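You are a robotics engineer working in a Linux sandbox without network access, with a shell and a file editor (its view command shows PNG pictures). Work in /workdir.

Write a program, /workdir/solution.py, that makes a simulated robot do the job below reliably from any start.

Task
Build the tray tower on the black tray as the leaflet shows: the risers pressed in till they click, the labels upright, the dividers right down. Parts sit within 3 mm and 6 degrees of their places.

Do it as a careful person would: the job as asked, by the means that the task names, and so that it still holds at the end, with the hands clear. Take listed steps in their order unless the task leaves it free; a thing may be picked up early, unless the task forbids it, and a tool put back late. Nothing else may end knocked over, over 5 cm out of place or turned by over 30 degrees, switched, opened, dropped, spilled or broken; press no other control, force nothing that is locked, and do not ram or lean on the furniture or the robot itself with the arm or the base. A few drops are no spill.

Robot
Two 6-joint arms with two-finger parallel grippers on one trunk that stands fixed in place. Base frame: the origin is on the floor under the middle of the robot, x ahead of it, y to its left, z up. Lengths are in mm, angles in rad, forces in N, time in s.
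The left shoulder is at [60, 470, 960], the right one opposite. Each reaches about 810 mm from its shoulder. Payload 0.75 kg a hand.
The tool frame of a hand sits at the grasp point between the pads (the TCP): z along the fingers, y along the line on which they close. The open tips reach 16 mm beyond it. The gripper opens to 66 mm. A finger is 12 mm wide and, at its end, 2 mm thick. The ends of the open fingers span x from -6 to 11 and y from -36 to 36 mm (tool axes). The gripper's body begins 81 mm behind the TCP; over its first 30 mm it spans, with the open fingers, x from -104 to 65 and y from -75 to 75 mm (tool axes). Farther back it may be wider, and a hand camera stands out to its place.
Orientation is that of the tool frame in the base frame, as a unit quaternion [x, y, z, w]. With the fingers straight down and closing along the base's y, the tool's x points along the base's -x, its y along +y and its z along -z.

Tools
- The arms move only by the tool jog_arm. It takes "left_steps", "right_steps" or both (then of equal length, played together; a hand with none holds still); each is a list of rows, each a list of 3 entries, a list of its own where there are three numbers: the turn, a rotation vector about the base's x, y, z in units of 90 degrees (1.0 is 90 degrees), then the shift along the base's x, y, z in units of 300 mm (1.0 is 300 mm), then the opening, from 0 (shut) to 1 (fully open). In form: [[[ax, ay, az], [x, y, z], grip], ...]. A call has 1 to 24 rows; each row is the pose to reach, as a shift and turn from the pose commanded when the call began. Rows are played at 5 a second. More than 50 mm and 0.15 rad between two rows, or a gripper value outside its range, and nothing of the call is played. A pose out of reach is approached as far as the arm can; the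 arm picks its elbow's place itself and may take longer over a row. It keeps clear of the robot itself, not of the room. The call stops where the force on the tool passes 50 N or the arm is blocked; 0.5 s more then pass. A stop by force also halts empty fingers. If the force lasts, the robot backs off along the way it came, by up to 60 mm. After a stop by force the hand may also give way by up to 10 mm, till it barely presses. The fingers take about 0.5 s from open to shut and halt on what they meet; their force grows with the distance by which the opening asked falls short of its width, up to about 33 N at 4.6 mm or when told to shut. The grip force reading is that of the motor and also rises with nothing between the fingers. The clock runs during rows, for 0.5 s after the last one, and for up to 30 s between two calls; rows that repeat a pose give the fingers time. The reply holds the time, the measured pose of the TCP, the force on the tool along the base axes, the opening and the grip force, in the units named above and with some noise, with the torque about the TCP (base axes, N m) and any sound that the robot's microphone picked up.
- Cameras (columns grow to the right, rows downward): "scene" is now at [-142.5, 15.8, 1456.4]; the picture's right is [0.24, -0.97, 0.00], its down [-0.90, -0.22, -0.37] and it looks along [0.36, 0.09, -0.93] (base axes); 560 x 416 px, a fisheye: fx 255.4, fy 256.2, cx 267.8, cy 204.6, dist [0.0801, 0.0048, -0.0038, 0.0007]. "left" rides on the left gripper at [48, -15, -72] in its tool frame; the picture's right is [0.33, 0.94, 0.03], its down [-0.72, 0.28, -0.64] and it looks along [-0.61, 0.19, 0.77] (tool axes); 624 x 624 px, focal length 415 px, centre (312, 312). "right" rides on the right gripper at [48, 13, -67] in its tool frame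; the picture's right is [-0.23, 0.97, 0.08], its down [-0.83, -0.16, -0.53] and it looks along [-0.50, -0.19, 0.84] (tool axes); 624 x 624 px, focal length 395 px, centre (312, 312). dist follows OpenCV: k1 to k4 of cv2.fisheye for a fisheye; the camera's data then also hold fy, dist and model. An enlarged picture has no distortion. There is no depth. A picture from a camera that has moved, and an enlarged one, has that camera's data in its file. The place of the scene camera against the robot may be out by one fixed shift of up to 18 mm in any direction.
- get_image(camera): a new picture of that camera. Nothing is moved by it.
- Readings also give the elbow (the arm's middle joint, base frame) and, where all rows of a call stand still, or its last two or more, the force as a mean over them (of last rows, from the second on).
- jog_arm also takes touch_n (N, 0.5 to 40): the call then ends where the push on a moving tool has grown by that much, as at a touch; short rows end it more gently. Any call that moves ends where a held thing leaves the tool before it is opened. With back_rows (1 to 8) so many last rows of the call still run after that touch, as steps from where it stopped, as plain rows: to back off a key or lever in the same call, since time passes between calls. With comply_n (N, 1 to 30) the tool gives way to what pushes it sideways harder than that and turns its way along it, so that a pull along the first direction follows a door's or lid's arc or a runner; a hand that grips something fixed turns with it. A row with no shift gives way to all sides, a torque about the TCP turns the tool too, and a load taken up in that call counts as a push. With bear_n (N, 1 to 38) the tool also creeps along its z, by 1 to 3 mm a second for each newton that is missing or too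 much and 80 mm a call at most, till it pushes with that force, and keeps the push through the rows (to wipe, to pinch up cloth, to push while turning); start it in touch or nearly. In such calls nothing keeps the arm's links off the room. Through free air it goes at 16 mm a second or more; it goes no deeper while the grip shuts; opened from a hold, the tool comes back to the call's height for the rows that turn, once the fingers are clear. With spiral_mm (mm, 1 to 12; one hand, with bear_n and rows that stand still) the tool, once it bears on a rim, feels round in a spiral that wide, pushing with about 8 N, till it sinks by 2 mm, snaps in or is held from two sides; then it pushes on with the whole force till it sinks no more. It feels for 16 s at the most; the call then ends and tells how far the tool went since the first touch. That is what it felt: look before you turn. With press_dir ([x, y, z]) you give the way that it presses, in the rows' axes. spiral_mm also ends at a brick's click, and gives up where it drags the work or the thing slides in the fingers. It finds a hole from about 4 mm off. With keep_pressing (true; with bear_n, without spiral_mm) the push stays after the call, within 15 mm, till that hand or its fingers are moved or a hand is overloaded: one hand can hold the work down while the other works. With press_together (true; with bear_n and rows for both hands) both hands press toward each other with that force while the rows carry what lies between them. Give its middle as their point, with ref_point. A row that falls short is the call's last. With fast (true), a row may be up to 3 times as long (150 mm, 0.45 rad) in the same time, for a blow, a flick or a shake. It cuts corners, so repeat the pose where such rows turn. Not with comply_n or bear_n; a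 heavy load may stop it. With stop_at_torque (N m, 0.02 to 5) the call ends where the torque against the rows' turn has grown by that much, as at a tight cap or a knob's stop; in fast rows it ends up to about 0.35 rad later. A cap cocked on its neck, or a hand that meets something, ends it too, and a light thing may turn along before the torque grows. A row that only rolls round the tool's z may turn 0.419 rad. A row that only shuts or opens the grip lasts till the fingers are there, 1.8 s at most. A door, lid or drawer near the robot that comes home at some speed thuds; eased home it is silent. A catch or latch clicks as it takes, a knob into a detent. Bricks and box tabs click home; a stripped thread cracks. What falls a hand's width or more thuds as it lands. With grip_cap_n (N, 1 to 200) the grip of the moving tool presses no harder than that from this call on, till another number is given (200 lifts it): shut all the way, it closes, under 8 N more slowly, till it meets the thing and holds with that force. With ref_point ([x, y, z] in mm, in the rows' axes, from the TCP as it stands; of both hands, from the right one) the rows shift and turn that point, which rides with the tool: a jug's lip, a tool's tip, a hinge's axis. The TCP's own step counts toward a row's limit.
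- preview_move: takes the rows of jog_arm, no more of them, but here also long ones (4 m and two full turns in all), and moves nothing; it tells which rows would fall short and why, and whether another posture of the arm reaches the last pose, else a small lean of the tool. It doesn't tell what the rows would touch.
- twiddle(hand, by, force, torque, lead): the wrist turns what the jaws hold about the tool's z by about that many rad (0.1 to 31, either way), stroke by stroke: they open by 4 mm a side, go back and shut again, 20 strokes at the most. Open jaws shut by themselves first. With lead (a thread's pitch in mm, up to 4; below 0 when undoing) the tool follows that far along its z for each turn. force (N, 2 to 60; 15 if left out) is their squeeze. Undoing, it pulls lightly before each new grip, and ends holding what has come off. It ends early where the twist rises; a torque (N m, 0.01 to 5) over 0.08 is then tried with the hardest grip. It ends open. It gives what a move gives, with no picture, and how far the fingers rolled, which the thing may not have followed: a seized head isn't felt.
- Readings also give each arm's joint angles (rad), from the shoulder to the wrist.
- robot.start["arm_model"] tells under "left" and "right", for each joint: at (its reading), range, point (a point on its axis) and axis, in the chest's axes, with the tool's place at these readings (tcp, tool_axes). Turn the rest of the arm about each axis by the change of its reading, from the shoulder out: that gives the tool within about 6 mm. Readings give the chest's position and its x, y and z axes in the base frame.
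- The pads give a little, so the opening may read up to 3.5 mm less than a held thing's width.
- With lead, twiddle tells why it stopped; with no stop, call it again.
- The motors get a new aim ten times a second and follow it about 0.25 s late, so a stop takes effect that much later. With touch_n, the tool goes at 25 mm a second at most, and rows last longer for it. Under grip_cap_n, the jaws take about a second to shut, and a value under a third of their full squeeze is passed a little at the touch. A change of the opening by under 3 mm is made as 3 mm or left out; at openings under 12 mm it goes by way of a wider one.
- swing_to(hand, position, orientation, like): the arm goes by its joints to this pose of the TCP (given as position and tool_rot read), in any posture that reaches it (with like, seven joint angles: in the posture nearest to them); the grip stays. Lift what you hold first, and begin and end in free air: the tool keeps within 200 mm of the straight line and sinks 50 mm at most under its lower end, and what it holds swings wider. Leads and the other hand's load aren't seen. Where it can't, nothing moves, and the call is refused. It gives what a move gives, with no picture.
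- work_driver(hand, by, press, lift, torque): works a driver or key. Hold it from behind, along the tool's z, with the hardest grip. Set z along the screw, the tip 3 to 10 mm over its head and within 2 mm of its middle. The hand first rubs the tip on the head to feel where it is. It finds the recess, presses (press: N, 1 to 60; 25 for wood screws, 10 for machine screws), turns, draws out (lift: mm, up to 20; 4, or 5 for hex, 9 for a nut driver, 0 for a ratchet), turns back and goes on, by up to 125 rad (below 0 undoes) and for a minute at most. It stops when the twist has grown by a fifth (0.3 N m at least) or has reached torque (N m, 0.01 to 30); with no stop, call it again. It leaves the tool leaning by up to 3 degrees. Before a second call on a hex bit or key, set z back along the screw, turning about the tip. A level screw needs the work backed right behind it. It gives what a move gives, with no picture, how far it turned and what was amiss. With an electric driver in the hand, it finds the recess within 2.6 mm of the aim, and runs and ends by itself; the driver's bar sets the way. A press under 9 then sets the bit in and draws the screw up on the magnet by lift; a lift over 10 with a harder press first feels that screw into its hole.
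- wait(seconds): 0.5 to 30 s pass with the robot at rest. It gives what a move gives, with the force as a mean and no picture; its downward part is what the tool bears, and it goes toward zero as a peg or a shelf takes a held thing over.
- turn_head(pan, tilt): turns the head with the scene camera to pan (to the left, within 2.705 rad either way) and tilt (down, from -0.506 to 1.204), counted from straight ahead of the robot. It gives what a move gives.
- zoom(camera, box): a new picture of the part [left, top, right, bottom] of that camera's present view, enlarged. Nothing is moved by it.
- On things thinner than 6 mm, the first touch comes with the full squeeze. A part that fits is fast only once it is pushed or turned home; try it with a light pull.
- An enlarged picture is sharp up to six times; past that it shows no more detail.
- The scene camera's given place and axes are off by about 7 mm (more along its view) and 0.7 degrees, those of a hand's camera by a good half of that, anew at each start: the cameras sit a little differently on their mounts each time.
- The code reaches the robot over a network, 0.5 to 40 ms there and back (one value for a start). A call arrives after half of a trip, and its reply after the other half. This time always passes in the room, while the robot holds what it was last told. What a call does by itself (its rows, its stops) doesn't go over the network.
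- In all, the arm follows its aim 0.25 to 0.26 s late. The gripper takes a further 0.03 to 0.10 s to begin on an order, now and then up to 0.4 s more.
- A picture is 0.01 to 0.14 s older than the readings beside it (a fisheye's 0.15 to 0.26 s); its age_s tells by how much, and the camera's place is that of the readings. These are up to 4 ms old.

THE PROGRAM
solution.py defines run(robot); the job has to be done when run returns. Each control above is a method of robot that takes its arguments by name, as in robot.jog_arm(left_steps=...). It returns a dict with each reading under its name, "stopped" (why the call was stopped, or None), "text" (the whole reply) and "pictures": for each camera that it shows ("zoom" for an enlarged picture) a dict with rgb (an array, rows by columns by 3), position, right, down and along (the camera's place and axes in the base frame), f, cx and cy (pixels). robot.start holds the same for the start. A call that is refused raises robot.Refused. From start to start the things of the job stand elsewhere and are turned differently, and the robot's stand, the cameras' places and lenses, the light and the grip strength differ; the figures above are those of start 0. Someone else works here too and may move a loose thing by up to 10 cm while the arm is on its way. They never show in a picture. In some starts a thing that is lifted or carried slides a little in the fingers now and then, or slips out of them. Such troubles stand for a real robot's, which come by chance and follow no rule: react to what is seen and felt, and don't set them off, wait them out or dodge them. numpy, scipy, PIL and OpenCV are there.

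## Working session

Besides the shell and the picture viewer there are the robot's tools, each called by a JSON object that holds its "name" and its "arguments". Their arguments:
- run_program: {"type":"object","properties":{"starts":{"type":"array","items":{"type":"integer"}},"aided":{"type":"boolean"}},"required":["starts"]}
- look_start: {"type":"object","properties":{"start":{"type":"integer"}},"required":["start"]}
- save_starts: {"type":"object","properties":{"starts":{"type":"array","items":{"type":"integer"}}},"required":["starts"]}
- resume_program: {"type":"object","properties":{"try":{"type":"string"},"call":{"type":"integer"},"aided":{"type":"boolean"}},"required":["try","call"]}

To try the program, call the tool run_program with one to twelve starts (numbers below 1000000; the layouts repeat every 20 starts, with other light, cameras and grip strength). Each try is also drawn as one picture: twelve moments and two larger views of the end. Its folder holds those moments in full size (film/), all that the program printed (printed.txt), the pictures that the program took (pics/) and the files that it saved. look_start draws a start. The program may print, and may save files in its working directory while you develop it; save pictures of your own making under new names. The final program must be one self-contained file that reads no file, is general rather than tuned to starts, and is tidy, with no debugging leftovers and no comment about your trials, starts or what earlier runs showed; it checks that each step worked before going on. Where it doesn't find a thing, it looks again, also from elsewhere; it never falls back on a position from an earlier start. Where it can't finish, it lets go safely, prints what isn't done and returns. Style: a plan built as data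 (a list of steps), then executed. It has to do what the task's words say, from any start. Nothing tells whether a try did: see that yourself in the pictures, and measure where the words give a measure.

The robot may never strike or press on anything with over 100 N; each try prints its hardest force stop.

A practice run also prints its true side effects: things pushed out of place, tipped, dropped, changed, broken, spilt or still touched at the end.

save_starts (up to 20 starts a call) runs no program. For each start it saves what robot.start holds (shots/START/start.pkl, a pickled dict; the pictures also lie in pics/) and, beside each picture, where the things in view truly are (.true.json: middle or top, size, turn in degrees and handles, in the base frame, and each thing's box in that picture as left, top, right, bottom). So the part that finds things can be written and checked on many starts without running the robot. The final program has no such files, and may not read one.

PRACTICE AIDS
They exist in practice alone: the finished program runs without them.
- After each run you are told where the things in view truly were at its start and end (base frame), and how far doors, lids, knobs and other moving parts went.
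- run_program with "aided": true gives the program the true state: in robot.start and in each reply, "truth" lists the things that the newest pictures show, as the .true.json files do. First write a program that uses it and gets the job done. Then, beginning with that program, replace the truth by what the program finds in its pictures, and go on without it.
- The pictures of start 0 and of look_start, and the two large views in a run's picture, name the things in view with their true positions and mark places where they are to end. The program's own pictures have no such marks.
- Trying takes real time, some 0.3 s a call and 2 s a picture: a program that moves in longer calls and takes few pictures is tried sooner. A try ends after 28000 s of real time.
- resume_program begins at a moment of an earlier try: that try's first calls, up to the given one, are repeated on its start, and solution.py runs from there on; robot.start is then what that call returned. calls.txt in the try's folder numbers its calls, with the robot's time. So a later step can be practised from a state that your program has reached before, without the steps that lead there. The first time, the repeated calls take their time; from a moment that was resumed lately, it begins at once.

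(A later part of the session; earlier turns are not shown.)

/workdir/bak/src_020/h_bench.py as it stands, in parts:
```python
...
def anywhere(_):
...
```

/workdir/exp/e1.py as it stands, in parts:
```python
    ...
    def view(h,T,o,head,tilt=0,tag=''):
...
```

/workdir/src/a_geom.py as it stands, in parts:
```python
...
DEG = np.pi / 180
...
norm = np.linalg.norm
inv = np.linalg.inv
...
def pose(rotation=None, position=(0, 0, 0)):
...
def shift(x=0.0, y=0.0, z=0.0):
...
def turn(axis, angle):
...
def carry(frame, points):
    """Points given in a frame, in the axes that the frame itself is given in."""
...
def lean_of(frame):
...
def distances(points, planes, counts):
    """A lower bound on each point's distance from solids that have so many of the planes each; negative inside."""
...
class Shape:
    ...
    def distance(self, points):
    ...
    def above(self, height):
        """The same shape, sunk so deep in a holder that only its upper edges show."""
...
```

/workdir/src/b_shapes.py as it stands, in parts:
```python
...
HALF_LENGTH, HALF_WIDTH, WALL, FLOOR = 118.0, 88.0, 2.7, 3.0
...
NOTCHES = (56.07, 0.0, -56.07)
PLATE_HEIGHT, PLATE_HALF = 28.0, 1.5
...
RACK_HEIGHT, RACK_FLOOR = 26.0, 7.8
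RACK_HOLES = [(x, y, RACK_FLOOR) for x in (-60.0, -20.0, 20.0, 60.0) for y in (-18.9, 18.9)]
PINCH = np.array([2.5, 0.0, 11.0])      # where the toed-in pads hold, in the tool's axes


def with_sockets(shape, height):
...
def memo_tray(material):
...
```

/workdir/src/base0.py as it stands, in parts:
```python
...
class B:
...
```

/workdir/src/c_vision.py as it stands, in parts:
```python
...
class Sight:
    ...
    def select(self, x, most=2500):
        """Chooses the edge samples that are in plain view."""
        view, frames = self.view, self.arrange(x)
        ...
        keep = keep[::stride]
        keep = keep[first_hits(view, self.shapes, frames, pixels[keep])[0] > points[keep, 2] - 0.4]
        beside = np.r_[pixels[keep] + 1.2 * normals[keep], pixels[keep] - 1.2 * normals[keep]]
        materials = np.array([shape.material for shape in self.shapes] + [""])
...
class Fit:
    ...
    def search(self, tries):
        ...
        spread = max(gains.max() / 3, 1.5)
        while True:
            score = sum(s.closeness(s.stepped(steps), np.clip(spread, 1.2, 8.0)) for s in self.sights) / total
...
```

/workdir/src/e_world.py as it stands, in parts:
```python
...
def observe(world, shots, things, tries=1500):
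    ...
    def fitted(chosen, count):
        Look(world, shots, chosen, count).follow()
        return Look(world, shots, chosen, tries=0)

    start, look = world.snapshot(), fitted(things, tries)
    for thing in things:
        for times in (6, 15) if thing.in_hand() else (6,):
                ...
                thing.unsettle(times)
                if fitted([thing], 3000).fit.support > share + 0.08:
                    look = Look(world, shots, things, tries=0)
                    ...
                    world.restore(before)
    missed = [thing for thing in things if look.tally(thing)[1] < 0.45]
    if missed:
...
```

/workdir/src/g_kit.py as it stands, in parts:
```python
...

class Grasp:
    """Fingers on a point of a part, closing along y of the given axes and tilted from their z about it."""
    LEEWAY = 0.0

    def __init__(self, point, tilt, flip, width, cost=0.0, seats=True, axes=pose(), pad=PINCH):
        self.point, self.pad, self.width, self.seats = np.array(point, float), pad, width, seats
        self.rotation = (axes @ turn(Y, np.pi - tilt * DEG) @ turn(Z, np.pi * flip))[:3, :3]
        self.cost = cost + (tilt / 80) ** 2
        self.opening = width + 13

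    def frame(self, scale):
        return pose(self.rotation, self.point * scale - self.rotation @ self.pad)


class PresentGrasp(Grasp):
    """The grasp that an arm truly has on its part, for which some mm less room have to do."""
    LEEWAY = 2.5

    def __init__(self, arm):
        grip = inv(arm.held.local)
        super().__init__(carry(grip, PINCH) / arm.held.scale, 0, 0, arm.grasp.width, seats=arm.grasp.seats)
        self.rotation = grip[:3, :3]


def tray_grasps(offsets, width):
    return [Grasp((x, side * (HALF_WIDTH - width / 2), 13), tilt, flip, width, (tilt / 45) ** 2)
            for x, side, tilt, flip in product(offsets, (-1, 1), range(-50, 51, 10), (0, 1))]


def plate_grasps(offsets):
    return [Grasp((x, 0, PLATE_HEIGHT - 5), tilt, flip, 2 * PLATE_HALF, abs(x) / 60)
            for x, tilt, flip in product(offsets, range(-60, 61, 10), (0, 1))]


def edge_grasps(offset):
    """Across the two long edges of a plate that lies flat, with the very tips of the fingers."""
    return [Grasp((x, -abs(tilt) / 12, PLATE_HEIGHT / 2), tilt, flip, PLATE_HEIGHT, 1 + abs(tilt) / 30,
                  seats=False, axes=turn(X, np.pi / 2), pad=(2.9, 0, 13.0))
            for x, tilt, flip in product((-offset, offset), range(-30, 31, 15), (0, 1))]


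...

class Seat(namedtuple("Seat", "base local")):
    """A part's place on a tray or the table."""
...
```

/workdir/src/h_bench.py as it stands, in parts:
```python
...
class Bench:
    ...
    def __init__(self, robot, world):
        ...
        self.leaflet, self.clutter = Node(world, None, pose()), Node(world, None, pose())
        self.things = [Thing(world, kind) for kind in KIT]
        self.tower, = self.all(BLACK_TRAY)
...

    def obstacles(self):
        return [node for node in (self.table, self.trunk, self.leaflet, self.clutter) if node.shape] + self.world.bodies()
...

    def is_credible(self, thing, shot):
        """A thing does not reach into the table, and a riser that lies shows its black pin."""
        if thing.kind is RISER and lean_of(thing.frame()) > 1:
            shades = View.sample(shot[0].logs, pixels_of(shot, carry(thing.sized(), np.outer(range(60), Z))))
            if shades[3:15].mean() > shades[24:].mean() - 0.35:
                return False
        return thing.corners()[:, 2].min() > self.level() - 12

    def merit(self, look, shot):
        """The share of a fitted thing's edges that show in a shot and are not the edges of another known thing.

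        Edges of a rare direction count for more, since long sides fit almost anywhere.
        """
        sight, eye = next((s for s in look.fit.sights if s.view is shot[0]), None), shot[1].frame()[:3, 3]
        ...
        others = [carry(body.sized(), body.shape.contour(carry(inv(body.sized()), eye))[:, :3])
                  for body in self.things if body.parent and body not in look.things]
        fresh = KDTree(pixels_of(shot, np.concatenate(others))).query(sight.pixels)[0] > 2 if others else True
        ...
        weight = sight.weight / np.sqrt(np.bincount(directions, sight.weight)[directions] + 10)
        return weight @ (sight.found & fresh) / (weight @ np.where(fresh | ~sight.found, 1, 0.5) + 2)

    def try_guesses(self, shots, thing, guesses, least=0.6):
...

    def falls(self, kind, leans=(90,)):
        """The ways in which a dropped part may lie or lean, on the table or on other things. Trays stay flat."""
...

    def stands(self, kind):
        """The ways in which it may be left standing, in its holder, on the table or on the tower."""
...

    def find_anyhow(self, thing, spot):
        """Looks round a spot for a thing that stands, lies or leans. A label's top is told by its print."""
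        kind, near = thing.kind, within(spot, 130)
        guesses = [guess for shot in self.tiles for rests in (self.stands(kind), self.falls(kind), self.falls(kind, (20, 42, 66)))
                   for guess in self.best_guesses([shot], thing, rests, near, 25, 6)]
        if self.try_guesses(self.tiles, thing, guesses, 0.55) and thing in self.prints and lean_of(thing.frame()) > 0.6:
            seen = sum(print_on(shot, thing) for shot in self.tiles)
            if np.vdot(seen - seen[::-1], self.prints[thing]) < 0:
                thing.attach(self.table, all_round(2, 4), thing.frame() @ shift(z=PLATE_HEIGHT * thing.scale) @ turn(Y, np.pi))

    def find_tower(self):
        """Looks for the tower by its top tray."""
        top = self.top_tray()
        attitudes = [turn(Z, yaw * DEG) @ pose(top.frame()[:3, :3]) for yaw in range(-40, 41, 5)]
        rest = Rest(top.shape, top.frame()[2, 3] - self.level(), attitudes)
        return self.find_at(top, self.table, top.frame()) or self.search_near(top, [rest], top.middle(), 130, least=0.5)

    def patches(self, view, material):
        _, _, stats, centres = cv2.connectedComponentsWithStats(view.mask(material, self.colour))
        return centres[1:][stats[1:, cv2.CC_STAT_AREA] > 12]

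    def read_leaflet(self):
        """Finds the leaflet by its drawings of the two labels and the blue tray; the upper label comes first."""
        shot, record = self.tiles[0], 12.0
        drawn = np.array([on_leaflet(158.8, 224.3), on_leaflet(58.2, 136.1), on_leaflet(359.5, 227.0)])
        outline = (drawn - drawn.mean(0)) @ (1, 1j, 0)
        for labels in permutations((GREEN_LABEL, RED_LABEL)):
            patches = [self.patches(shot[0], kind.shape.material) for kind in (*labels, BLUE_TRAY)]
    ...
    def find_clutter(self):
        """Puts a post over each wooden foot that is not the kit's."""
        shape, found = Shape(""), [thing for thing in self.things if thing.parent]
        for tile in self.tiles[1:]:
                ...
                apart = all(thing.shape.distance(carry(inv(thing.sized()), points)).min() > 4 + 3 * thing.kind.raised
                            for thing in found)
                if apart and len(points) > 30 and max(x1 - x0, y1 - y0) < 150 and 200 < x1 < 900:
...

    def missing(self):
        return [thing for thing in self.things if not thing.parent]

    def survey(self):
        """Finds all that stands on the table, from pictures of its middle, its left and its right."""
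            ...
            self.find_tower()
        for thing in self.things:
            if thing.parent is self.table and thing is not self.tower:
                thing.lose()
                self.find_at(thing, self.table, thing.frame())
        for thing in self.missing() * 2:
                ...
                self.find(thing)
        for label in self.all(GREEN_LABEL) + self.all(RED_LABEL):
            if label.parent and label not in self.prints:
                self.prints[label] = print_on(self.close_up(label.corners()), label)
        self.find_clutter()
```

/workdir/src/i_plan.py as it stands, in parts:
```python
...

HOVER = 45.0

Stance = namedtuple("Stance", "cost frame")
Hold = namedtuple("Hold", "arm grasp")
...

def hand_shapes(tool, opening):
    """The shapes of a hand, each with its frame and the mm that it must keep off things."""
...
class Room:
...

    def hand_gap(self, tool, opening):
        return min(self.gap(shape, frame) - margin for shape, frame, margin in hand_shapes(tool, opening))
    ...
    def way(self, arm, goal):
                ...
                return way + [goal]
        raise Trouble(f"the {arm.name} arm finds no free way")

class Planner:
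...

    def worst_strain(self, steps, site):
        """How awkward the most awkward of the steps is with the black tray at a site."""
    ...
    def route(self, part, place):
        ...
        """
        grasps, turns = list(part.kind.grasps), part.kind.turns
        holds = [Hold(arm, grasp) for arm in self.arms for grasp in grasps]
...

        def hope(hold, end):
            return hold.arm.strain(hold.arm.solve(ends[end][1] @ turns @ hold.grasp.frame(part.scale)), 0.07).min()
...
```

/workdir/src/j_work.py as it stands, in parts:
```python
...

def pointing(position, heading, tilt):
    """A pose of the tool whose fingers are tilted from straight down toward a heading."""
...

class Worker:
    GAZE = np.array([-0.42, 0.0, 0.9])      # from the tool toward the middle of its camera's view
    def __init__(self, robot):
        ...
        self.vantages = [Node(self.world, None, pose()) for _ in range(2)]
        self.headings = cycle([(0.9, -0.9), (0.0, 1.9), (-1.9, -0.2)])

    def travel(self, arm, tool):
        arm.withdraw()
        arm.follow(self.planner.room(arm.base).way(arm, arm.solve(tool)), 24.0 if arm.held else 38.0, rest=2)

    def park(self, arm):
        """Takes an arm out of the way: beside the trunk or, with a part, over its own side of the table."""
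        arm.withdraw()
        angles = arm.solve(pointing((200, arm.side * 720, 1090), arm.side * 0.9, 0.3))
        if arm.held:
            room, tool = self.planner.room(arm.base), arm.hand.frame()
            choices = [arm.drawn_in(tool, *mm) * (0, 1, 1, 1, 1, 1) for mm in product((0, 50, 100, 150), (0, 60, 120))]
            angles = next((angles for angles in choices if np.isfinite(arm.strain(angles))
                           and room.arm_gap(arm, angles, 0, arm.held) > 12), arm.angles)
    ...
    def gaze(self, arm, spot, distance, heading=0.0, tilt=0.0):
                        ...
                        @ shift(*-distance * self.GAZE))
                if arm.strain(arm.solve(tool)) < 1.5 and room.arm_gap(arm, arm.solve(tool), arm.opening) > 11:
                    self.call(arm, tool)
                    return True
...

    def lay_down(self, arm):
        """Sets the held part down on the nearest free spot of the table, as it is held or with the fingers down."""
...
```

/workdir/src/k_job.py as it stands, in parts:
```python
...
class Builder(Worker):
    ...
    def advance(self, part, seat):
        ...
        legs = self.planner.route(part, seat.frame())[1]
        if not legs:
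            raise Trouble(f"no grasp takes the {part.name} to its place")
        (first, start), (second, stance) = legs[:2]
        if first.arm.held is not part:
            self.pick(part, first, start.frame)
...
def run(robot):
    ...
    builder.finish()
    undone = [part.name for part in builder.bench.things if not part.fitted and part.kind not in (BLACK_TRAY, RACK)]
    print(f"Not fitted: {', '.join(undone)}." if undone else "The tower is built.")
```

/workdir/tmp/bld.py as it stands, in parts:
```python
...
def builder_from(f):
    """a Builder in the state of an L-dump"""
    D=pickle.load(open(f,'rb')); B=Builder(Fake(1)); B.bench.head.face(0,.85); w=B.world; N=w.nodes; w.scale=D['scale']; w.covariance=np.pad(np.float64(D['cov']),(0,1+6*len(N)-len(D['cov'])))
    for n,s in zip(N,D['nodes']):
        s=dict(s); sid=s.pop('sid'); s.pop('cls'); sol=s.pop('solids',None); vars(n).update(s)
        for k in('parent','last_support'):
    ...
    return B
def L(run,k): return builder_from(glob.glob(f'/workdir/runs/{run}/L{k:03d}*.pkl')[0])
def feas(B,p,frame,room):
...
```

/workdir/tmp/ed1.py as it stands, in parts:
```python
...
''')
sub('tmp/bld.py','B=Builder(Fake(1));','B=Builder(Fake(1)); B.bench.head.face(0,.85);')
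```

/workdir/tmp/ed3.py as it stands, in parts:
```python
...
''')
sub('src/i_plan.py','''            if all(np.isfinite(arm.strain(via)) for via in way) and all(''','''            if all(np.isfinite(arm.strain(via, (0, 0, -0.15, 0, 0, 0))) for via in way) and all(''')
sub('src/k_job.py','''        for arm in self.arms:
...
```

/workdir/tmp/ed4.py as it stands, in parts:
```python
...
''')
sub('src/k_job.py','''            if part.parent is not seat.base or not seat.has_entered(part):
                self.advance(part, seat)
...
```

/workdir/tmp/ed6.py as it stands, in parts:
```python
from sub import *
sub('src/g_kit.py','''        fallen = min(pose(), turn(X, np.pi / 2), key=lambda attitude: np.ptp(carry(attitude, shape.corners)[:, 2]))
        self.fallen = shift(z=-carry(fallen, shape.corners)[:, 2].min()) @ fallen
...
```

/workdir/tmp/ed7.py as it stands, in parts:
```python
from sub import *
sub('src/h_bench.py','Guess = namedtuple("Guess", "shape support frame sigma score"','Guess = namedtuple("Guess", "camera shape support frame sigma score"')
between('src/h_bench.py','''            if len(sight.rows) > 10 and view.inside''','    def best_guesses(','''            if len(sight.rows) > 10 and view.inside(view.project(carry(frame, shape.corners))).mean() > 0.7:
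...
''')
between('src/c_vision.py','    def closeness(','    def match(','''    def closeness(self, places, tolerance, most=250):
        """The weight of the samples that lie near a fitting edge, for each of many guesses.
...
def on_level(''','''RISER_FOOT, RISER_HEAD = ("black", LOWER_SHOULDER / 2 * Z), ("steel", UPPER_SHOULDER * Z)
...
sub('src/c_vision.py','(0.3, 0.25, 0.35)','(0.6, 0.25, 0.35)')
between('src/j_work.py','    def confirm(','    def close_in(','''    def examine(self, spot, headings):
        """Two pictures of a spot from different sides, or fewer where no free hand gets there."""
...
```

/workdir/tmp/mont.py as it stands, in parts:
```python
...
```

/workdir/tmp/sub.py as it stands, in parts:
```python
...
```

```bash
cd /workdir/tmp; cat > ed8.py <<'E'
from sub import *
# ---- kit
between('src/g_kit.py','class Grasp:','class Seat(','''class Grasp:
    """Fingers on a point of a part, closing along y of the given axes and tilted from their z about it."""
    LEEWAY = 0.0

    def __init__(self, point, tilt, flip, width, cost=0.0, axes=pose(), pad=PINCH):
        self.point, self.pad, self.width = np.array(point, float), pad, width
        self.rotation = (axes @ turn(Y, np.pi - tilt * DEG) @ turn(Z, np.pi * flip))[:3, :3]
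        self.cost = cost + (tilt / 80) ** 2
        self.opening = width + 13

    def frame(self, scale):
        return pose(self.rotation, self.point * scale - self.rotation @ self.pad)


class PresentGrasp(Grasp):
    """The grasp that an arm truly has on its part, for which some mm less room have to do."""
    LEEWAY = 2.5

    def __init__(self, arm):
        grip = inv(arm.held.local)
        super().__init__(carry(grip, PINCH) / arm.held.scale, 0, 0, arm.grasp.width)
        self.rotation = grip[:3, :3]


def tray_grasps(offsets, width):
    return [Grasp((x, side * (HALF_WIDTH - width / 2), 13), tilt, flip, width, (tilt / 45) ** 2)
            for x, side, tilt, flip in product(offsets, (-1, 1), range(-50, 51, 10), (0, 1))]


def plate_grasps(offsets):
    return [Grasp((x, 0, PLATE_HEIGHT - 5), tilt, flip, 2 * PLATE_HALF, abs(x) / 60)
            for x, tilt, flip in product(offsets, range(-60, 61, 10), (0, 1))]


def plate_makeshifts(offsets):
    """On the faces from any side or, for a plate that lies flat, across its two long edges."""
    faces = [Grasp((x, 0, PLATE_HEIGHT / 2), 0, flip, 2 * PLATE_HALF, 2 + abs(x) / 60, turn(Y, tilt * DEG))
             for x, tilt, flip in product(offsets, range(0, 360, 30), (0, 1))]
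    return faces + [Grasp((x, -abs(tilt) / 12, PLATE_HEIGHT / 2), tilt, flip, PLATE_HEIGHT,
                          abs(x) / 60 + abs(tilt) / 30 + 1, turn(X, np.pi / 2), TIP_PINCH)
                    for x, tilt, flip in product(offsets, range(-45, 46, 15), (0, 1))]


def riser_grasps():
    """High or low on the body; the widest tilts are for a riser that lies."""
    return [Grasp((0, 0, z), tilt, flip, 2 * RISER_RADIUS, cost) for z, cost, widest in ((57, 0, 98), (28, 0.4, 126))
            for tilt, flip in product([*range(0, 70, 7), *range(70, widest + 1, 14)], (0, 1))]


def riser_makeshifts():
    return [Grasp((0, 0, z), tilt, flip, 2 * RISER_RADIUS, 3, turn(Y, -np.pi / 2), TIP_PINCH)
            for z, tilt, flip in product((24, 58), range(-60, 61, 15), (0, 1))]


def pin_grasps():
    """On a riser's upper pin, with the fingers' lowest corner just over the shoulder."""
    return [Grasp((tilt / 8 - 5, 0, UPPER_SHOULDER + 2.7), tilt, flip, 2 * PIN_RADIUS, pad=corner)
            for tilt, (flip, corner) in product(range(0, 71, 7), enumerate([(8, 0, 15.8), (-2.1, 0, 15.4)]))]


class Kind:
    """A part looks the same in so many turns about z, and its foot is entry over its place when it meets its seat.

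    The forces are those with which it is set on the seat's rim, pushed in, and pressed home by one of the presses.
    It is put in by one of the grasps; the makeshifts only serve to pick it up for the other hand.
    In its holder its foot is raised over the table, and sunk so deep in the holder.
    """

    def __init__(self, name, shape, turns, entry=0, forces=(), grasps=(), presses=(), makeshifts=(), raised=0, sunk=0):
        self.name, self.shape, self.entry, self.forces = name, shape, entry, forces
        self.turns = np.array([turn(Z, 2 * np.pi * k / turns) for k in range(turns)])
        self.grasps, self.presses, self.makeshifts = grasps, presses, makeshifts
        self.raised, self.stored = raised, shape.above(sunk)
        self.dip = 3.0 if shape.high[1] == PLATE_HALF else 0.0      # by how much one corner goes ahead

    def toppled(self, axis, degrees):
        """The attitude after a fall about an axis, with the lowest corner at height 0."""
        attitude = turn(axis, degrees * DEG)
        return shift(z=-carry(attitude, self.shape.corners)[:, 2].min()) @ attitude


BLACK_TRAY, BLUE_TRAY = (
    Kind(f"{colour} tray", memo_tray(colour), 1, RISER_LENGTH - UPPER_SHOULDER, (7, 8, 14),
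         tray_grasps([2], WALL), tray_grasps([-60, 60], WALL)) for colour in ("black", "blue"))
PEN_TRAY = Kind("pen tray", pen_tray(), 2, RISER_LENGTH - UPPER_SHOULDER, (7, 8, 14),
                tray_grasps([0], WALL + 5.15), tray_grasps([-28, 28], WALL))
LABELS = [Kind(f"{colour} label", plate(colour, 60), 2, 14.5, (4, 5, 7), plate_grasps([0, -18, 18]),
               plate_grasps([0]), plate_makeshifts([-22, -12, 12, 22]), 6, 8) for colour in ("green", "red")]
LONG_DIVIDER = Kind("long divider", plate("teal", 228.5, NOTCHES, (0, 14)), 2, PLATE_HEIGHT, (4, 6, 12),
                    plate_grasps([-14, 14, -40, 40]), plate_grasps([-80, -28, 28, 80]),
                    plate_makeshifts([-104, -72, -20, 20, 72, 104]), 5, 9)
SHORT_DIVIDER = Kind("short divider", plate("orange", 168.5, [0], (14, PLATE_HEIGHT)), 2, PLATE_HEIGHT, (4, 6, 12),
                     plate_grasps([-16, 16, -36, 36]), plate_grasps([-55, -20, 20, 55]),
                     plate_makeshifts([-76, -48, -20, 20, 48, 76]), 5, 9)
RISER = Kind("riser", riser(), 24, LOWER_SHOULDER, (6, 28, 34),
             riser_grasps(), pin_grasps(), riser_makeshifts(), RACK_FLOOR, 17)
RACK = Kind("rack", block(160, 66, RACK_HEIGHT), 2)

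TRAYS = [BLUE_TRAY, BLACK_TRAY, PEN_TRAY]
KIT = [*TRAYS, LONG_DIVIDER, *[SHORT_DIVIDER] * 3, *LABELS, RACK, *[RISER] * 8]
HOLDERS = [Kind("divider holder", block(130, 92.3, 15.1), 2), Kind("label holder", block(71.2, 71.2, 14), 4)]


''')
sub('src/b_shapes.py',"in the tool's axes\n","in the tool's axes\nTIP_PINCH, TIP = np.array([2.9, 0.0, 13.0]), np.array([2.9, 0.0, 16.0])\n")
# ---- vision
sub('src/c_vision.py',"""        keep = keep[first_hits(view, self.shapes, frames, pixels[keep])[0] > points[keep, 2] - 0.4]
""","""        depth, first = first_hits(view, self.shapes, frames, pixels[keep])
        plain = depth > points[keep, 2] - 0.4
        keep, self.exposure = keep[plain], plain.sum() / max(1, (plain | (first >= self.matched)).sum())
""")
sub('src/c_vision.py','"""Chooses the edge samples that are in plain view."""','"""Chooses the edge samples that are in plain view, and notes the share that no other shape hides."""')
sub('src/e_world.py',"""        Look(world, shots, chosen, count).follow()
        return Look(world, shots, chosen, tries=0)

    start, look = world.snapshot(), fitted(things, tries)
""","""        rough = Look(world, shots, chosen, count)
        rough.follow()
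        return Look(world, shots, chosen, tries=0), norm(rough.fit.x)

    start = world.snapshot()
    look, surprise = fitted(things, tries)
""")
sub('src/e_world.py',"fitted([thing], 3000).fit.support","fitted([thing], 3000)[0].fit.support")
sub('src/e_world.py',"look.tally(thing)[1] < 0.45]","look.tally(thing)[1] < np.clip(0.4 + 0.03 * surprise, 0.45, 0.6)]")
# ---- bench
f='src/h_bench.py'
sub(f,"for kind in KIT]","for kind in KIT + HOLDERS]")
sub(f,"permutations((GREEN_LABEL, RED_LABEL))","permutations(LABELS)")
sub(f,"""        for label in self.all(GREEN_LABEL) + self.all(RED_LABEL):
            if label.parent and label not in self.prints:
                self.prints[label] = print_on(self.close_up(label.corners()), label)
""","""        for thing in self.things:
            if thing.kind in LABELS and thing.parent and thing not in self.prints:
                self.prints[thing] = print_on(self.close_up(thing.corners()), thing)
""")
between(f,'    def is_credible(','    def merit(','''    def is_credible(self, thing, shot):
        """A thing does not hover, nor reach into the table or the leaflet. A riser that lies shows its black pin."""
        def gap(bodies):
            return min(body.shape.distance(carry(inv(body.sized()) @ thing.sized(), thing.shape.wires)).min()
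                       for body in bodies if body.shape and body is not thing)

        if thing.kind is RISER and lean_of(thing.frame()) > 1:
            shades = View.sample(shot[0].logs, pixels_of(shot, carry(thing.sized(), np.outer(range(60), Z))))
            if shades[3:15].mean() > shades[24:].mean() - 0.35:
                return False
        return gap([self.table, self.leaflet]) > -12 and gap([self.table] + self.known()) < 16

''')
sub(f,"for body in self.things if body.parent and body not in look.things]","for body in self.known() if body not in look.things]")
sub(f,"""        return weight @ (sight.found & fresh) / (weight @ np.where(fresh | ~sight.found, 1, 0.5) + 2)
""","""        share = weight @ (sight.found & fresh) / (weight @ np.where(fresh | ~sight.found, 1, 0.5) + 2)
        return share * min(1.0, sight.exposure / 0.45)
""")
sub(f,"since long sides fit almost anywhere.","since long sides fit almost anywhere; so does a thing that is\n        mostly hidden, which therefore counts for less.")
sub(f,"""    def missing(self):
        return [thing for thing in self.things if not thing.parent]

""","")
sub(f,"""    def obstacles(self):""","""    def known(self):
        return [thing for thing in self.things if thing.parent]

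    def missing(self):
        return [thing for thing in self.things if not thing.parent]

    def obstacles(self):""")
sub(f,"""shape, found = Shape(""), [thing for thing in self.things if thing.parent]""",'shape = Shape("")')
sub(f,"for thing in found)","for thing in self.known())")
between(f,'    def falls(','    def stands(','''    def falls(self, kind, leans=(90,), axis=X):
        """The ways in which a dropped part may lie or lean, on the table or on other things. Trays stay flat."""
        top = self.top_tray().frame()[2, 3] - self.level() + (100 if kind in TRAYS else 50)
        headings = np.array(self.headings(kind, 2 * np.pi))
        return [Rest(kind.shape, height, headings @ kind.toppled(axis, lean), doubt(z=12, roll=9, pitch=9),
                     (RISER_FOOT if lean > 60 else RISER_HEAD) * (kind is RISER))
                for height, lean in product(np.arange(0, top, 28), (0,) if kind in TRAYS else leans)]

''')
between(f,'    def find_anyhow(','    def find_tower(','''    def find_anyhow(self, thing, spot):
        """Looks round a spot for a thing that stands, lies or leans."""
        kind = thing.kind
        ways = [self.stands(kind), self.falls(kind), self.falls(kind, (20, 42, 66))]
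        if kind.dip:
            ways.append(self.falls(kind, (30, 60, 90) if kind in LABELS else (15, 165, 180), Y))
        guesses = [guess for shot, rests in product(self.tiles, ways)
                   for guess in self.best_guesses([shot], thing, rests, within(spot, 130), 25, 6)]
        if self.try_guesses(self.tiles, thing, guesses, 0.55) and kind.dip and self.is_upside_down(thing):
            over = shift(z=PLATE_HEIGHT * thing.scale) @ turn(Y, np.pi)
            thing.attach(self.table, all_round(2, 4), thing.frame() @ over)

    def is_upside_down(self, part):
        """Whether a plate's top edge is the one that was taken for its foot, by its print or its notches."""
        def tint(height):
            points = carry(part.sized(), [(x, 0, height) for x in (-5, 0, 5)])
            logs = sum(View.sample(shot[0].logs, pixels_of(shot, points)) for shot in self.tiles)
            return (1, -2, 1) @ logs @ TINTS[part.shape.material]

        if part in self.prints:
            seen = sum(print_on(shot, part) for shot in self.tiles)
            return lean_of(part.frame()) > 0.6 and np.vdot(seen - seen[::-1], self.prints[part]) < 0
        return False

''')
# ---- plan
f='src/i_plan.py'
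sub(f,"""    def hand_gap(self""",'''    def shows(self, spot, eye):
        """Whether nothing tall stands between a camera and a spot."""
        return distances(np.linspace(spot, eye, 100)[30:], self.planes, self.counts).min() > 3

    def hand_gap(self''')
between(f,"        grasps, turns = list(part.kind.grasps), part.kind.turns","        def hope(","")
between(f,"        def hope(","        while True:",'''        def hope(hold, frame):
            return hold.arm.strain(hold.arm.solve(frame @ turns @ hold.grasp.frame(part.scale)), 0.07).min()

        def check(before, after):
            if before == source:
                return Stance(0.0, None) if held else room.stance(holds[after], part, start, turns)
            if after == sink:
                return bare.stance(holds[before], part, place, turns)
            return self.meeting(bare, part, holds[before], holds[after])

        room, bare, start, turns = self.still_room(), self.still_room(part), eased(part), part.kind.turns
        proper = self.holds(part.kind.grasps)
        held = [Hold(arm, PresentGrasp(arm)) for arm in self.arms if arm.held is part]
        holds = proper + (held or [hold for hold in self.holds(part.kind.makeshifts) if hope(hold, start) < np.inf])
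        source, sink, count = len(holds), len(holds) + 1, len(proper)
        sides, own = np.array([(hold.arm.side, hold.grasp.cost + 0.01) for hold in holds]).T
        fixed = np.full((sink + 1, sink + 1), np.inf)
        fixed[:source, :count] = np.where(sides != sides[:, None], self.HANDOVER + own, np.inf)[:, :count]
        fixed[:count + any(hold.arm.grasp in part.kind.grasps for hold in held), sink] = 0.01
        fixed[source, count * len(held):source] = own[count * len(held):]
        costs, stances = fixed.copy(), {}
        costs[:source, :source] += 0.5
        costs[:source, sink] += [hope(hold, place) for hold in holds]
        costs[source, :source] += [0 if held else hope(hold, start) for hold in holds]
''')
sub(f,"""def hand_shapes(""",'''def eased(part):
    """A part's frame for planning a grasp: if it lies, the fingertips may touch what it lies on."""
    return shift(z=3.5 * (lean_of(part.frame()) > 1)) @ part.frame()


def pointing(position, heading, tilt):
    """A pose of the tool whose fingers are tilted from straight down toward a heading."""
    return shift(*position) @ turn(Z, heading) @ turn(Y, np.pi - tilt)


def hand_shapes(''')
sub(f,"""    def worst_strain(""",'''    def holds(self, grasps):
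        return [Hold(arm, grasp) for arm in self.arms for grasp in grasps]

    def worst_strain(''')
sub(f,"HOVER = 45.0\n","HOVER = 45.0\nDRAG_OPENING = 6.0\n")
open('/workdir/'+f,'a').write('''
    def dragging(self, part):
        """An arm, its pose with the fingertips on a part that lies, and a shift to where that can be grasped."""
        def has_room(arm, tool):
            angles = arm.solve(shift(z=4) @ tool)
            return arm.strain(angles) < 2.5 and room.arm_gap(arm, angles, DRAG_OPENING) > 2.5

        room, kind = self.still_room(part), part.kind
        length = max(part.sized()[:3, :3].T * (part.shape.high - part.shape.low)[:, None], key=norm)
        top = np.r_[part.middle()[:2], part.corners()[:, 2].max()]
        tools = [pointing(top + share * length + 4 * tilt * Z, heading * DEG, tilt)
                 @ turn(Z, heading * DEG - np.arctan2(length[1], length[0]) + roll * DEG)
                 for roll, tilt, share, heading in product((0, 180, 90, 270), (0.1, 0.4, 0.7), (0, -0.25, 0.25),
                                                           range(0, 360, 45))]
        touches = [(arm, tool) for tool, arm in product(tools, self.arms)
                   if has_room(arm, tool) and has_room(arm, shift(z=HOVER) @ tool)]
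        for reach, heading in product((30, 60, 100), range(0, 360, 30)):
            way = np.outer((0.2, 0.45, 0.7, 1), reach * turn(Z, heading * DEG)[:3, 0])
            if all(room.gap(part.shape, part.sized(shift(*step) @ eased(part))) > -1 for step in way):
                free = ((arm, tool) for arm, tool in touches if all(has_room(arm, shift(*step) @ tool) for step in way))
                touch = next(free, None)
                if touch and any(room.stance(hold, part, shift(*way[2]) @ eased(part), kind.turns).cost < 2
                                 for hold in self.holds(kind.makeshifts)):
                    return *touch, way
        return None
''')
# ---- work
f='src/j_work.py'
between(f,'def pointing(','class Worker','')
sub(f,"cycle([(0.9, -0.9), (0.0, 1.9), (-1.9, -0.2)])","cycle([(0.9, -0.9, 0.0, 1.9, -1.9), (0.0, 1.9, -1.9, 2.8), (-1.9, -0.2, 1.0, -2.8)])")
between(f,'    def travel(','    def park(','''    def travel(self, arm, tool):
        """Takes an arm to a pose by a free way. If it is hemmed in, it will rise a little before its next move."""
        arm.withdraw()
        room = self.planner.room(arm.base)
        way = room.way(arm, arm.solve(tool))
        if not way:
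            if room.arm_gap(arm, arm.angles, arm.opening, arm.held) < 5:
                arm.exit = shift(z=20) @ arm.hand.frame()
            raise Trouble(f"the {arm.name} arm finds no free way")
        arm.follow(way, 24.0 if arm.held else 38.0, rest=2)

''')
sub('src/i_plan.py','        raise Trouble(f"the {arm.name} arm finds no free way")','        return []')
sub(f,"""                if arm.strain(arm.solve(tool)) < 1.5 and room.arm_gap(arm, arm.solve(tool), arm.opening) > 11:
""","""                angles, eye = arm.solve(tool), (tool @ arm.camera.local)[:3, 3]
                if arm.strain(angles) < 1.5 and room.arm_gap(arm, angles, FULL_OPENING) > 11 and room.shows(spot, eye):
""")
sub(f,"""    def lay_down(""",'''    def drag(self, part):
        """Slides a part that no grasp reaches into the open, under the fingertips. It then has to be found anew."""
        plan = self.planner.dragging(part) if lean_of(part.frame()) > 1 else None
        if plan:
            arm, tool, way = plan
            touch, arm.opening = inv(part.frame()) @ tool, DRAG_OPENING
            self.call(arm, shift(z=HOVER) @ tool)
            self.see([arm], [part])
            tool = pose(tool[:3, :3], (part.frame() @ touch)[:3, 3])
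            arm.exit = shift(z=HOVER) @ tool
            arm.glide(shift(z=5) @ tool)
            for step in [0 * Z, *way]:
                arm.exit = shift(*step + HOVER * Z) @ tool
                arm.bear(tool, step, 7.0)
            part.attach(self.bench.table, frame=shift(*way[-1]) @ part.frame())
        part.lose(2)

    def lay_down(''')
f='src/k_job.py'
sub(f,"""        if not legs:
""","""        if not legs:
            if not part.in_hand() and part is not self.bench.tower:
                self.drag(part)
""")
sub(f,"if not part.fitted and part.kind not in (BLACK_TRAY, RACK)]","if part.kind.grasps and part.kind is not BLACK_TRAY and not part.fitted]")
E
cp -r ../src ../bak/src_021; python ed8.py; grep -n "GREEN_LABEL\|RED_LABEL\|seats" ../src/*.py fake.py dev.py bld.py; cat fake.py | head -40; grep -n "def shape_for" -A8 dev.py
```

```text
from dev import *
class Fake:
    class Refused(Exception): pass
    def __init__(s,n):
        s.start=pickle.load(open(f'/workdir/shots/{n}/start.pkl','rb')); d=f'/workdir/data/ov{n}'
        s.scene=loadpic(d+'/pics/004_scene.png'); s.Z=sorted([loadpic(f) for f in glob.glob(d+'/pics/*_zoom.png')],key=lambda z:z['f']); s.truth=json.load(open(d+'/truth.json')); s.n=0
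    def turn_head(s,**k): return dict(text="",stopped=None)
    def get_image(s,camera): return dict(pictures=dict(scene=s.scene))
    def zoom(s,camera,box):
        s.n+=1; L=s.scene; K=np.array([[L['f'],0,L['cx']],[0,L['fy'],L['cy']],[0,0,1.]]); D=np.array(L['dist']); l,t,r,b=box
        P=cv2.fisheye.undistortPoints(np.float64([[[l,t],[r,t],[l,b],[r,b],[(l+r)/2,t],[(l+r)/2,b],[l,(t+b)/2],[r,(t+b)/2]]]),K,D)[0]
        f=560/np.ptp(P,axis=0).max(); c=280-f*(P.min(0)+P.max(0))/2
        K2=K.copy(); K2[:2,2]-=.5
        im=cv2.fisheye.undistortImage(L['rgb'],K2,D,Knew=np.array([[f,0,c[0]-.5],[0,f,c[1]-.5],[0,0,1]]),new_size=(560,560))
        for z in s.Z:
            k=f/z['f']; M=np.array([[k,0,c[0]-.5-k*(z['cx']-.5)],[0,k,c[1]-.5-k*(z['cy']-.5)]]); src=cv2.GaussianBlur(z['rgb'],(0,0),.35/k) if k<.7 else z['rgb']
            m=cv2.warpAffine(np.ones(src.shape[:2],np.float32),M,(560,560))>.99; im[m]=cv2.warpAffine(src,M,(560,560),flags=cv2.INTER_CUBIC,borderMode=cv2.BORDER_REPLICATE)[m]
        return dict(pictures=dict(zoom=dict(L,rgb=im,f=f,cx=c[0],cy=c[1])))
27:def shape_for(sid,name):
28-    if sid is None: return None
29-    m,n,lo,hi=sid[:4]
30-    for k in KINDS:
31-        if k.name==name: return k.stored if len(sid)>4 and sid[4]<len(k.shape.edges) else k.shape
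32-    return min([PALM]+FINGERS+LIMBS,key=lambda s:norm(s.low-lo)+norm(s.high-hi))
33-def loadlook(f):
34-    D=pickle.load(open(f,'rb')); w=World(); w.scale=D['scale']; w.covariance=np.float64(D['cov'])
35-    N=w.nodes=[object.__new__(globals()[s['cls']]) for s in D['nodes']]
```

```bash
cd /workdir/tmp; export OMP_NUM_THREADS=1 OPENBLAS_NUM_THREADS=1; grep -c "def drag" ../src/i_plan.py ../src/j_work.py
python - <<'E'
from sub import *
f='src/h_bench.py'
between(f,"        if self.try_guesses(self.tiles, thing, guesses, 0.55) and kind.dip","    def find_tower(",'''        if self.try_guesses(self.tiles, thing, guesses, 0.55) and self.is_reversed(thing):
            over = shift(z=PLATE_HEIGHT * thing.scale) @ turn(Y, np.pi)
            thing.attach(self.table, all_round(2, 4), thing.frame() @ over)

    def is_reversed(self, label):
        """Whether the print on a fallen label shows that its top edge was taken for its foot."""
        if label not in self.prints or lean_of(label.frame()) < 0.6:
            return False
        seen = sum(print_on(shot, label) for shot in self.tiles)
        return np.vdot(seen - seen[::-1], self.prints[label]) < 0

''')
E
grep -n "KINDS=" dev.py
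python - <<'E'
from sub import *
# old dumps lack the two holder nodes
sub('tmp/bld.py',"N=w.nodes; w.scale","N=w.nodes; old=not any('holder' in s['name'] for s in D['nodes']); N=[n for n in N if not(old and 'holder' in n.name)]; w.scale")
sub('tmp/bld.py',"w.covariance=np.pad(np.float64(D['cov']),(0,1+6*len(N)-len(D['cov'])))","ix=np.r_[tuple([0]+[n.span for n in N])][:len(D['cov'])]; w.covariance*=0; w.covariance[np.ix_(ix,ix)]=D['cov']")
sub('tmp/bld.py',"s.pop('cls');","s.pop('cls'); s.pop('span');")
E
cat > t44.py <<'E'
"""routes / drags for dropped parts"""
from t43 import *
for a in sys.argv[2:]:
    B,t=found(sys.argv[1],a); b=B.bench
    if not t.parent: print(a,'not found'); continue
    b.clutter.shape=None
    for h in b.things:
        u=[u for u in B.truth if u['name']==h.name and 'holder' in h.name]
        if u:
            me=min(B.truth,key=lambda u:norm(u['centre']-t.middle())); c=u[0]['centre']+t.middle()-me['centre']
            h.attach(b.table,frame=shift(c[0],c[1],b.level())@turn(Z,(u[0]['yaw']+90)*DEG))
    st=[s for s in tower_plan(LABELS)+tower_plan(LABELS[::-1]) if s.kind is t.kind and s.base is b.top_tray().kind]
    seat=next(x for x in [Seat(b.top_tray(),s.local) for s in st] if all(norm(x.frame()-o.frame())>9 for o in b.all(t.kind)))
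    t0=time.time(); c,legs=B.planner.route(t,seat.frame()); t1=time.time()
    d=None if legs else B.planner.dragging(t)
    print(a,t.name,f'{c:.1f}',*[gs(h) for h,_ in legs[:-1]],f'{t1-t0:.0f}s',*([d[0].name,d[1][:3,2].round(2),d[2][-1].round()] if d else []),f'{time.time()-t1:.0f}s',flush=True)
E
(python t44.py 021 202:150 203:14 204:115 205:74 205:94 > /tmp/o1.txt 2>&1 & python t44.py 021 207:130 209:148 213:120 202:71 213:66 201:130 > /tmp/o2.txt 2>&1; wait); tail -n 8 /tmp/o1.txt /tmp/o2.txt
```

```text
../src/i_plan.py:1
../src/j_work.py:1
26:KINDS=list({k.name:k for k in KIT}.values())
==> /tmp/o1.txt <==
202:150 short divider inf 0s right [-0.46  0.46 -0.76] [-30. -52.   0.] 1s
203:14 green label inf 1s 0s
204:115 riser 6.8 l90@[ 0.  0. 24.] r42@[ 0.  0. 57.] 0s 0s
205:74 red label inf 0s 0s
205:94 riser inf 0s 0s

==> /tmp/o2.txt <==
207:130 riser inf 0s 0s
209:148 short divider 4.8 r63@[20.  0. 14.] l40@[-16.   0.  23.] 0s 0s
213:120 riser 7.7 l90f@[ 0.  0. 58.] r56f@[ 0.  0. 28.] 0s 0s
202:71 red label inf 1s 0s
213:66 red label 4.4 l-60@[18.  0. 23.] r-20f@[18.  0. 23.] 1s 0s
201:130 riser 1.5 r63f@[ 0.  0. 28.] 1s 0s
```

```bash
cd /workdir/tmp; export OMP_NUM_THREADS=1 OPENBLAS_NUM_THREADS=1; sed -i 's/for k in KIT}/for k in KIT+HOLDERS}/' dev.py
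cat >> t44.py <<'E'
    if not legs:
        P=B.planner; room=P.still_room(); bare=P.still_room(t)
        ok=[gs(h) for h in P.holds([*t.kind.grasps,*t.kind.makeshifts]) if room.stance(h,t,eased(t),t.kind.turns).cost<99]
        def gaps(shape,fr): return [(n.name or n.shape.material,round(g,1)) for n in b.obstacles() if n is not t and not any(x.base in n.lineage() for x in B.arms) for g in [Room([(n.shape,n.sized()),(RISER.shape,shift(z=-999))]).gap(shape,fr)] if g<6]
        print('    src',len(ok),ok[:5],'part gaps',gaps(t.shape,t.sized(eased(t))),'z',(t.corners()[:,2].min()-b.level()).round(1))
E
(python t44.py 021 202:150 203:14 205:74 205:94 > /tmp/o1.txt 2>&1 & python t44.py 021 207:130 202:71 > /tmp/o2.txt 2>&1; wait); tail -qn 8 /tmp/o1.txt /tmp/o2.txt | sed 's/np.float64//g'
```

```text
202:150 short divider inf 0s right [-0.46  0.46 -0.76] [-30. -52.   0.] 2s
    src 0 [] part gaps [('', (2.0))] z 2.0
203:14 green label inf 1s 0s
    src 0 [] part gaps [('', (3.4)), ('pen tray', (4.8))] z -0.1
205:74 red label inf 1s 0s
    src 0 [] part gaps [('', (1.9)), ('rack', (2.8))] z -1.6
205:94 riser inf 0s 0s
    src 0 [] part gaps [('', (4.8)), ('black tray', (3.8)), ('pen tray', (0.4))] z 1.3
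207:130 riser inf 0s 0s
    src 0 [] part gaps [('', (3.2)), ('pen tray', (0.3))] z -0.3
202:71 red label inf 1s 0s
    src 0 [] part gaps [('label holder', (-0.0))] z 9.5
```

```bash
cd /workdir/tmp; export OMP_NUM_THREADS=1 OPENBLAS_NUM_THREADS=1
cat >> t44.py <<'E'
        R=[]
        for h in P.holds([*t.kind.grasps,*t.kind.makeshifts]):
            for T in eased(t)@t.kind.turns@h.grasp.frame(t.scale):
                if h.arm.strain(h.arm.solve(T))<99: R.append((room.arm_gap(h.arm,h.arm.solve(T),h.grasp.opening),h,T))
        for g,h,T in sorted(R,key=lambda r:-r[0])[:2]: print('    ',len(R),gs(h),T[:3,2].round(1),round(g,1),[gaps(s,f) for s,f,_ in hand_shapes(T,h.grasp.opening)],[gaps(s,f) for s,f in zip(LIMBS,h.arm.chain.limbs(h.arm.solve(T)))])
E
(python t44.py 021 202:150 203:14 205:74 205:94 > /tmp/o1.txt 2>&1 & python t44.py 021 207:130 202:71 > /tmp/o2.txt 2>&1; wait); tail -qn 18 /tmp/o1.txt /tmp/o2.txt | sed 's/np.float64//g; s/[()]//g' | grep -v src
```

```text
202:150 short divider inf 0s right [-0.46  0.46 -0.76] [-30. -52.   0.] 1s
     89 r0@[36.  0. 23.] [ 0. -0. -1.] -10.6 [['blue tray', -7.6, 'pen tray', 0.4], ['blue tray', -3.7], []] [[], []]
     89 r0f@[-36.   0.  23.] [ 0. -0. -1.] -10.6 [['blue tray', -7.6, 'pen tray', 0.4], ['blue tray', -3.7], []] [[], []]
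203:14 green label inf 1s 0s
     222 l90f@[-22.  -2.  14.] [ 0.5  0.1 -0.9] -0.9 [[], ['', 2.1, 'pen tray', -0.9], ['', 1.3, 'red label', 5.7]] [[], []]
     222 l90@[-22.  -2.  14.] [ 0.5  0.1 -0.9] -0.9 [[], ['', 1.3, 'red label', 5.6], ['', 2.0, 'pen tray', -0.9]] [[], []]
205:74 red label inf 1s 0s
     164 l63f@[22.  0. 14.] [-0. -0. -1.] -0.1 [[], ['', 1.2], ['', -0.1, 'rack', -0.1]] [[], []]
     164 l63@[22.  0. 14.] [-0. -0. -1.] -0.1 [[], ['', -0.1, 'rack', -0.1], ['', 1.2]] [[], []]
205:94 riser inf 1s 0s
     343 l135@[ 0.  0. 58.] [ 0.4 -0.6 -0.7] -2.5 [[], ['pen tray', -2.5], ['', 4.1, 'black tray', 5.9, 'pen tray', 6.0]] [[], []]
     343 l135@[ 0.  0. 58.] [ 0.6 -0.5 -0.6] -2.6 [['blue tray', 0.4, 'pen tray', 1.8], ['pen tray', 2.5], ['', 0.6, 'black tray', 6.0, 'pen tray', 4.5]] [[], []]
207:130 riser inf 0s 0s
     105 l90f@[ 0.  0. 24.] [ 0.4 -0.2 -0.9] -0.4 [[], ['', -0.4, 'rack', 3.0], []] [[], []]
     105 l90@[ 0.  0. 24.] [ 0.4 -0.2 -0.9] -0.4 [[], [], ['', -0.4, 'rack', 0.1]] [[], []]
202:71 red label inf 1s 0s
     276 l90f@[-22.  -4.  14.] [-0.2  0.7 -0.7] -2.2 [[], ['label holder', -2.2], []] [[], []]
     276 l-90@[-22.  -4.  14.] [ 0.1 -0.7 -0.7] -2.2 [[], [], ['label holder', -2.2]] [[], []]
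```

```bash
cd /workdir/tmp; export OMP_NUM_THREADS=1 OPENBLAS_NUM_THREADS=1
python - <<'E'
from sub import *
sub('src/i_plan.py',"+ roll * DEG)\n","+ roll * DEG) @ shift(*-TIP)\n")
f='src/g_kit.py'
sub(f,"    LEEWAY = 0.0\n","    LEEWAY, SLACK = 0.0, 13.0\n")
sub(f,"width + 13","width + self.SLACK")
sub(f,'''class PresentGrasp(Grasp):
    """The grasp that an arm truly has on its part, for which some mm less room have to do."""
    LEEWAY = 2.5
''','''class Makeshift(Grasp):
    """A grasp that is not freely chosen, for which some mm less room have to do."""
    LEEWAY, SLACK = 2.5, 10.0


class PresentGrasp(Grasp):
    """The grasp that an arm truly has on its part."""
    LEEWAY = Makeshift.LEEWAY
''')
between(f,"    faces = [Grasp(","def riser_grasps",'''    faces = [Makeshift((x, 0, PLATE_HEIGHT / 2), 0, flip, 2 * PLATE_HALF, 2 + abs(x) / 60, turn(Y, tilt * DEG))
             for x, tilt, flip in product(offsets, range(0, 360, 30), (0, 1))]
    return faces + [Makeshift((x, -abs(tilt) / 12, PLATE_HEIGHT / 2), tilt, flip, PLATE_HEIGHT,
                              abs(x) / 60 + abs(tilt) / 30 + 1, turn(X, np.pi / 2), TIP_PINCH)
                    for x, tilt, flip in product(offsets, range(-45, 46, 15), (0, 1))]


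''')
sub(f,"return [Grasp((0, 0, z), tilt, flip, 2 * RISER_RADIUS, 3,","return [Makeshift((0, 0, z), tilt, flip, 2 * RISER_RADIUS, 3,")
sub('src/j_work.py',"if lean_of(part.frame()) > 1 else None","if part.kind.makeshifts else None")
E
grep -n "LEEWAY" ../src/i_plan.py
(python t44.py 021 202:150 203:14 205:74 205:94 204:115 > /tmp/o1.txt 2>&1 & python t44.py 021 207:130 202:71 209:148 213:120 > /tmp/o2.txt 2>&1; wait); tail -qn 18 /tmp/o1.txt /tmp/o2.txt | sed 's/np.float64//g; s/[()]//g' | grep -v "^  "
```

```text
70:        strains, best = arm.strain(postures, grasp.LEEWAY / 40).mean(1), NO_STANCE
74:            gaps = (self.arm_gap(arm, angles, grasp.opening) + grasp.LEEWAY for angles in postures[k])
181:        if gap < 4 - giver.grasp.LEEWAY:
202:150 short divider inf 0s right [ 0.    0.64 -0.76] [ 15. -26.   0.] 1s
203:14 green label 4.9 l63f@[-22.   0.  14.] r20@[-18.   0.  23.] 1s 0s
205:74 red label 5.1 l63@[-12.   0.  14.] r30@[-18.   0.  23.] 1s 0s
205:94 riser 9.4 l135@[ 0.  0. 58.] r49f@[ 0.  0. 28.] 1s 0s
204:115 riser 6.4 l90@[ 0.  0. 24.] r42@[ 0.  0. 57.] 0s 0s
207:130 riser 6.4 l90f@[ 0.  0. 24.] r21@[ 0.  0. 57.] 0s 0s
202:71 red label 6.5 l90f@[-12.  -4.  14.] r10@[-18.   0.  23.] 1s 0s
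209:148 short divider 4.5 r63@[20.  0. 14.] l-40f@[16.  0. 23.] 0s 0s
213:120 riser 6.6 l90f@[ 0.  0. 24.] r49@[ 0.  0. 57.] 0s 0s
```

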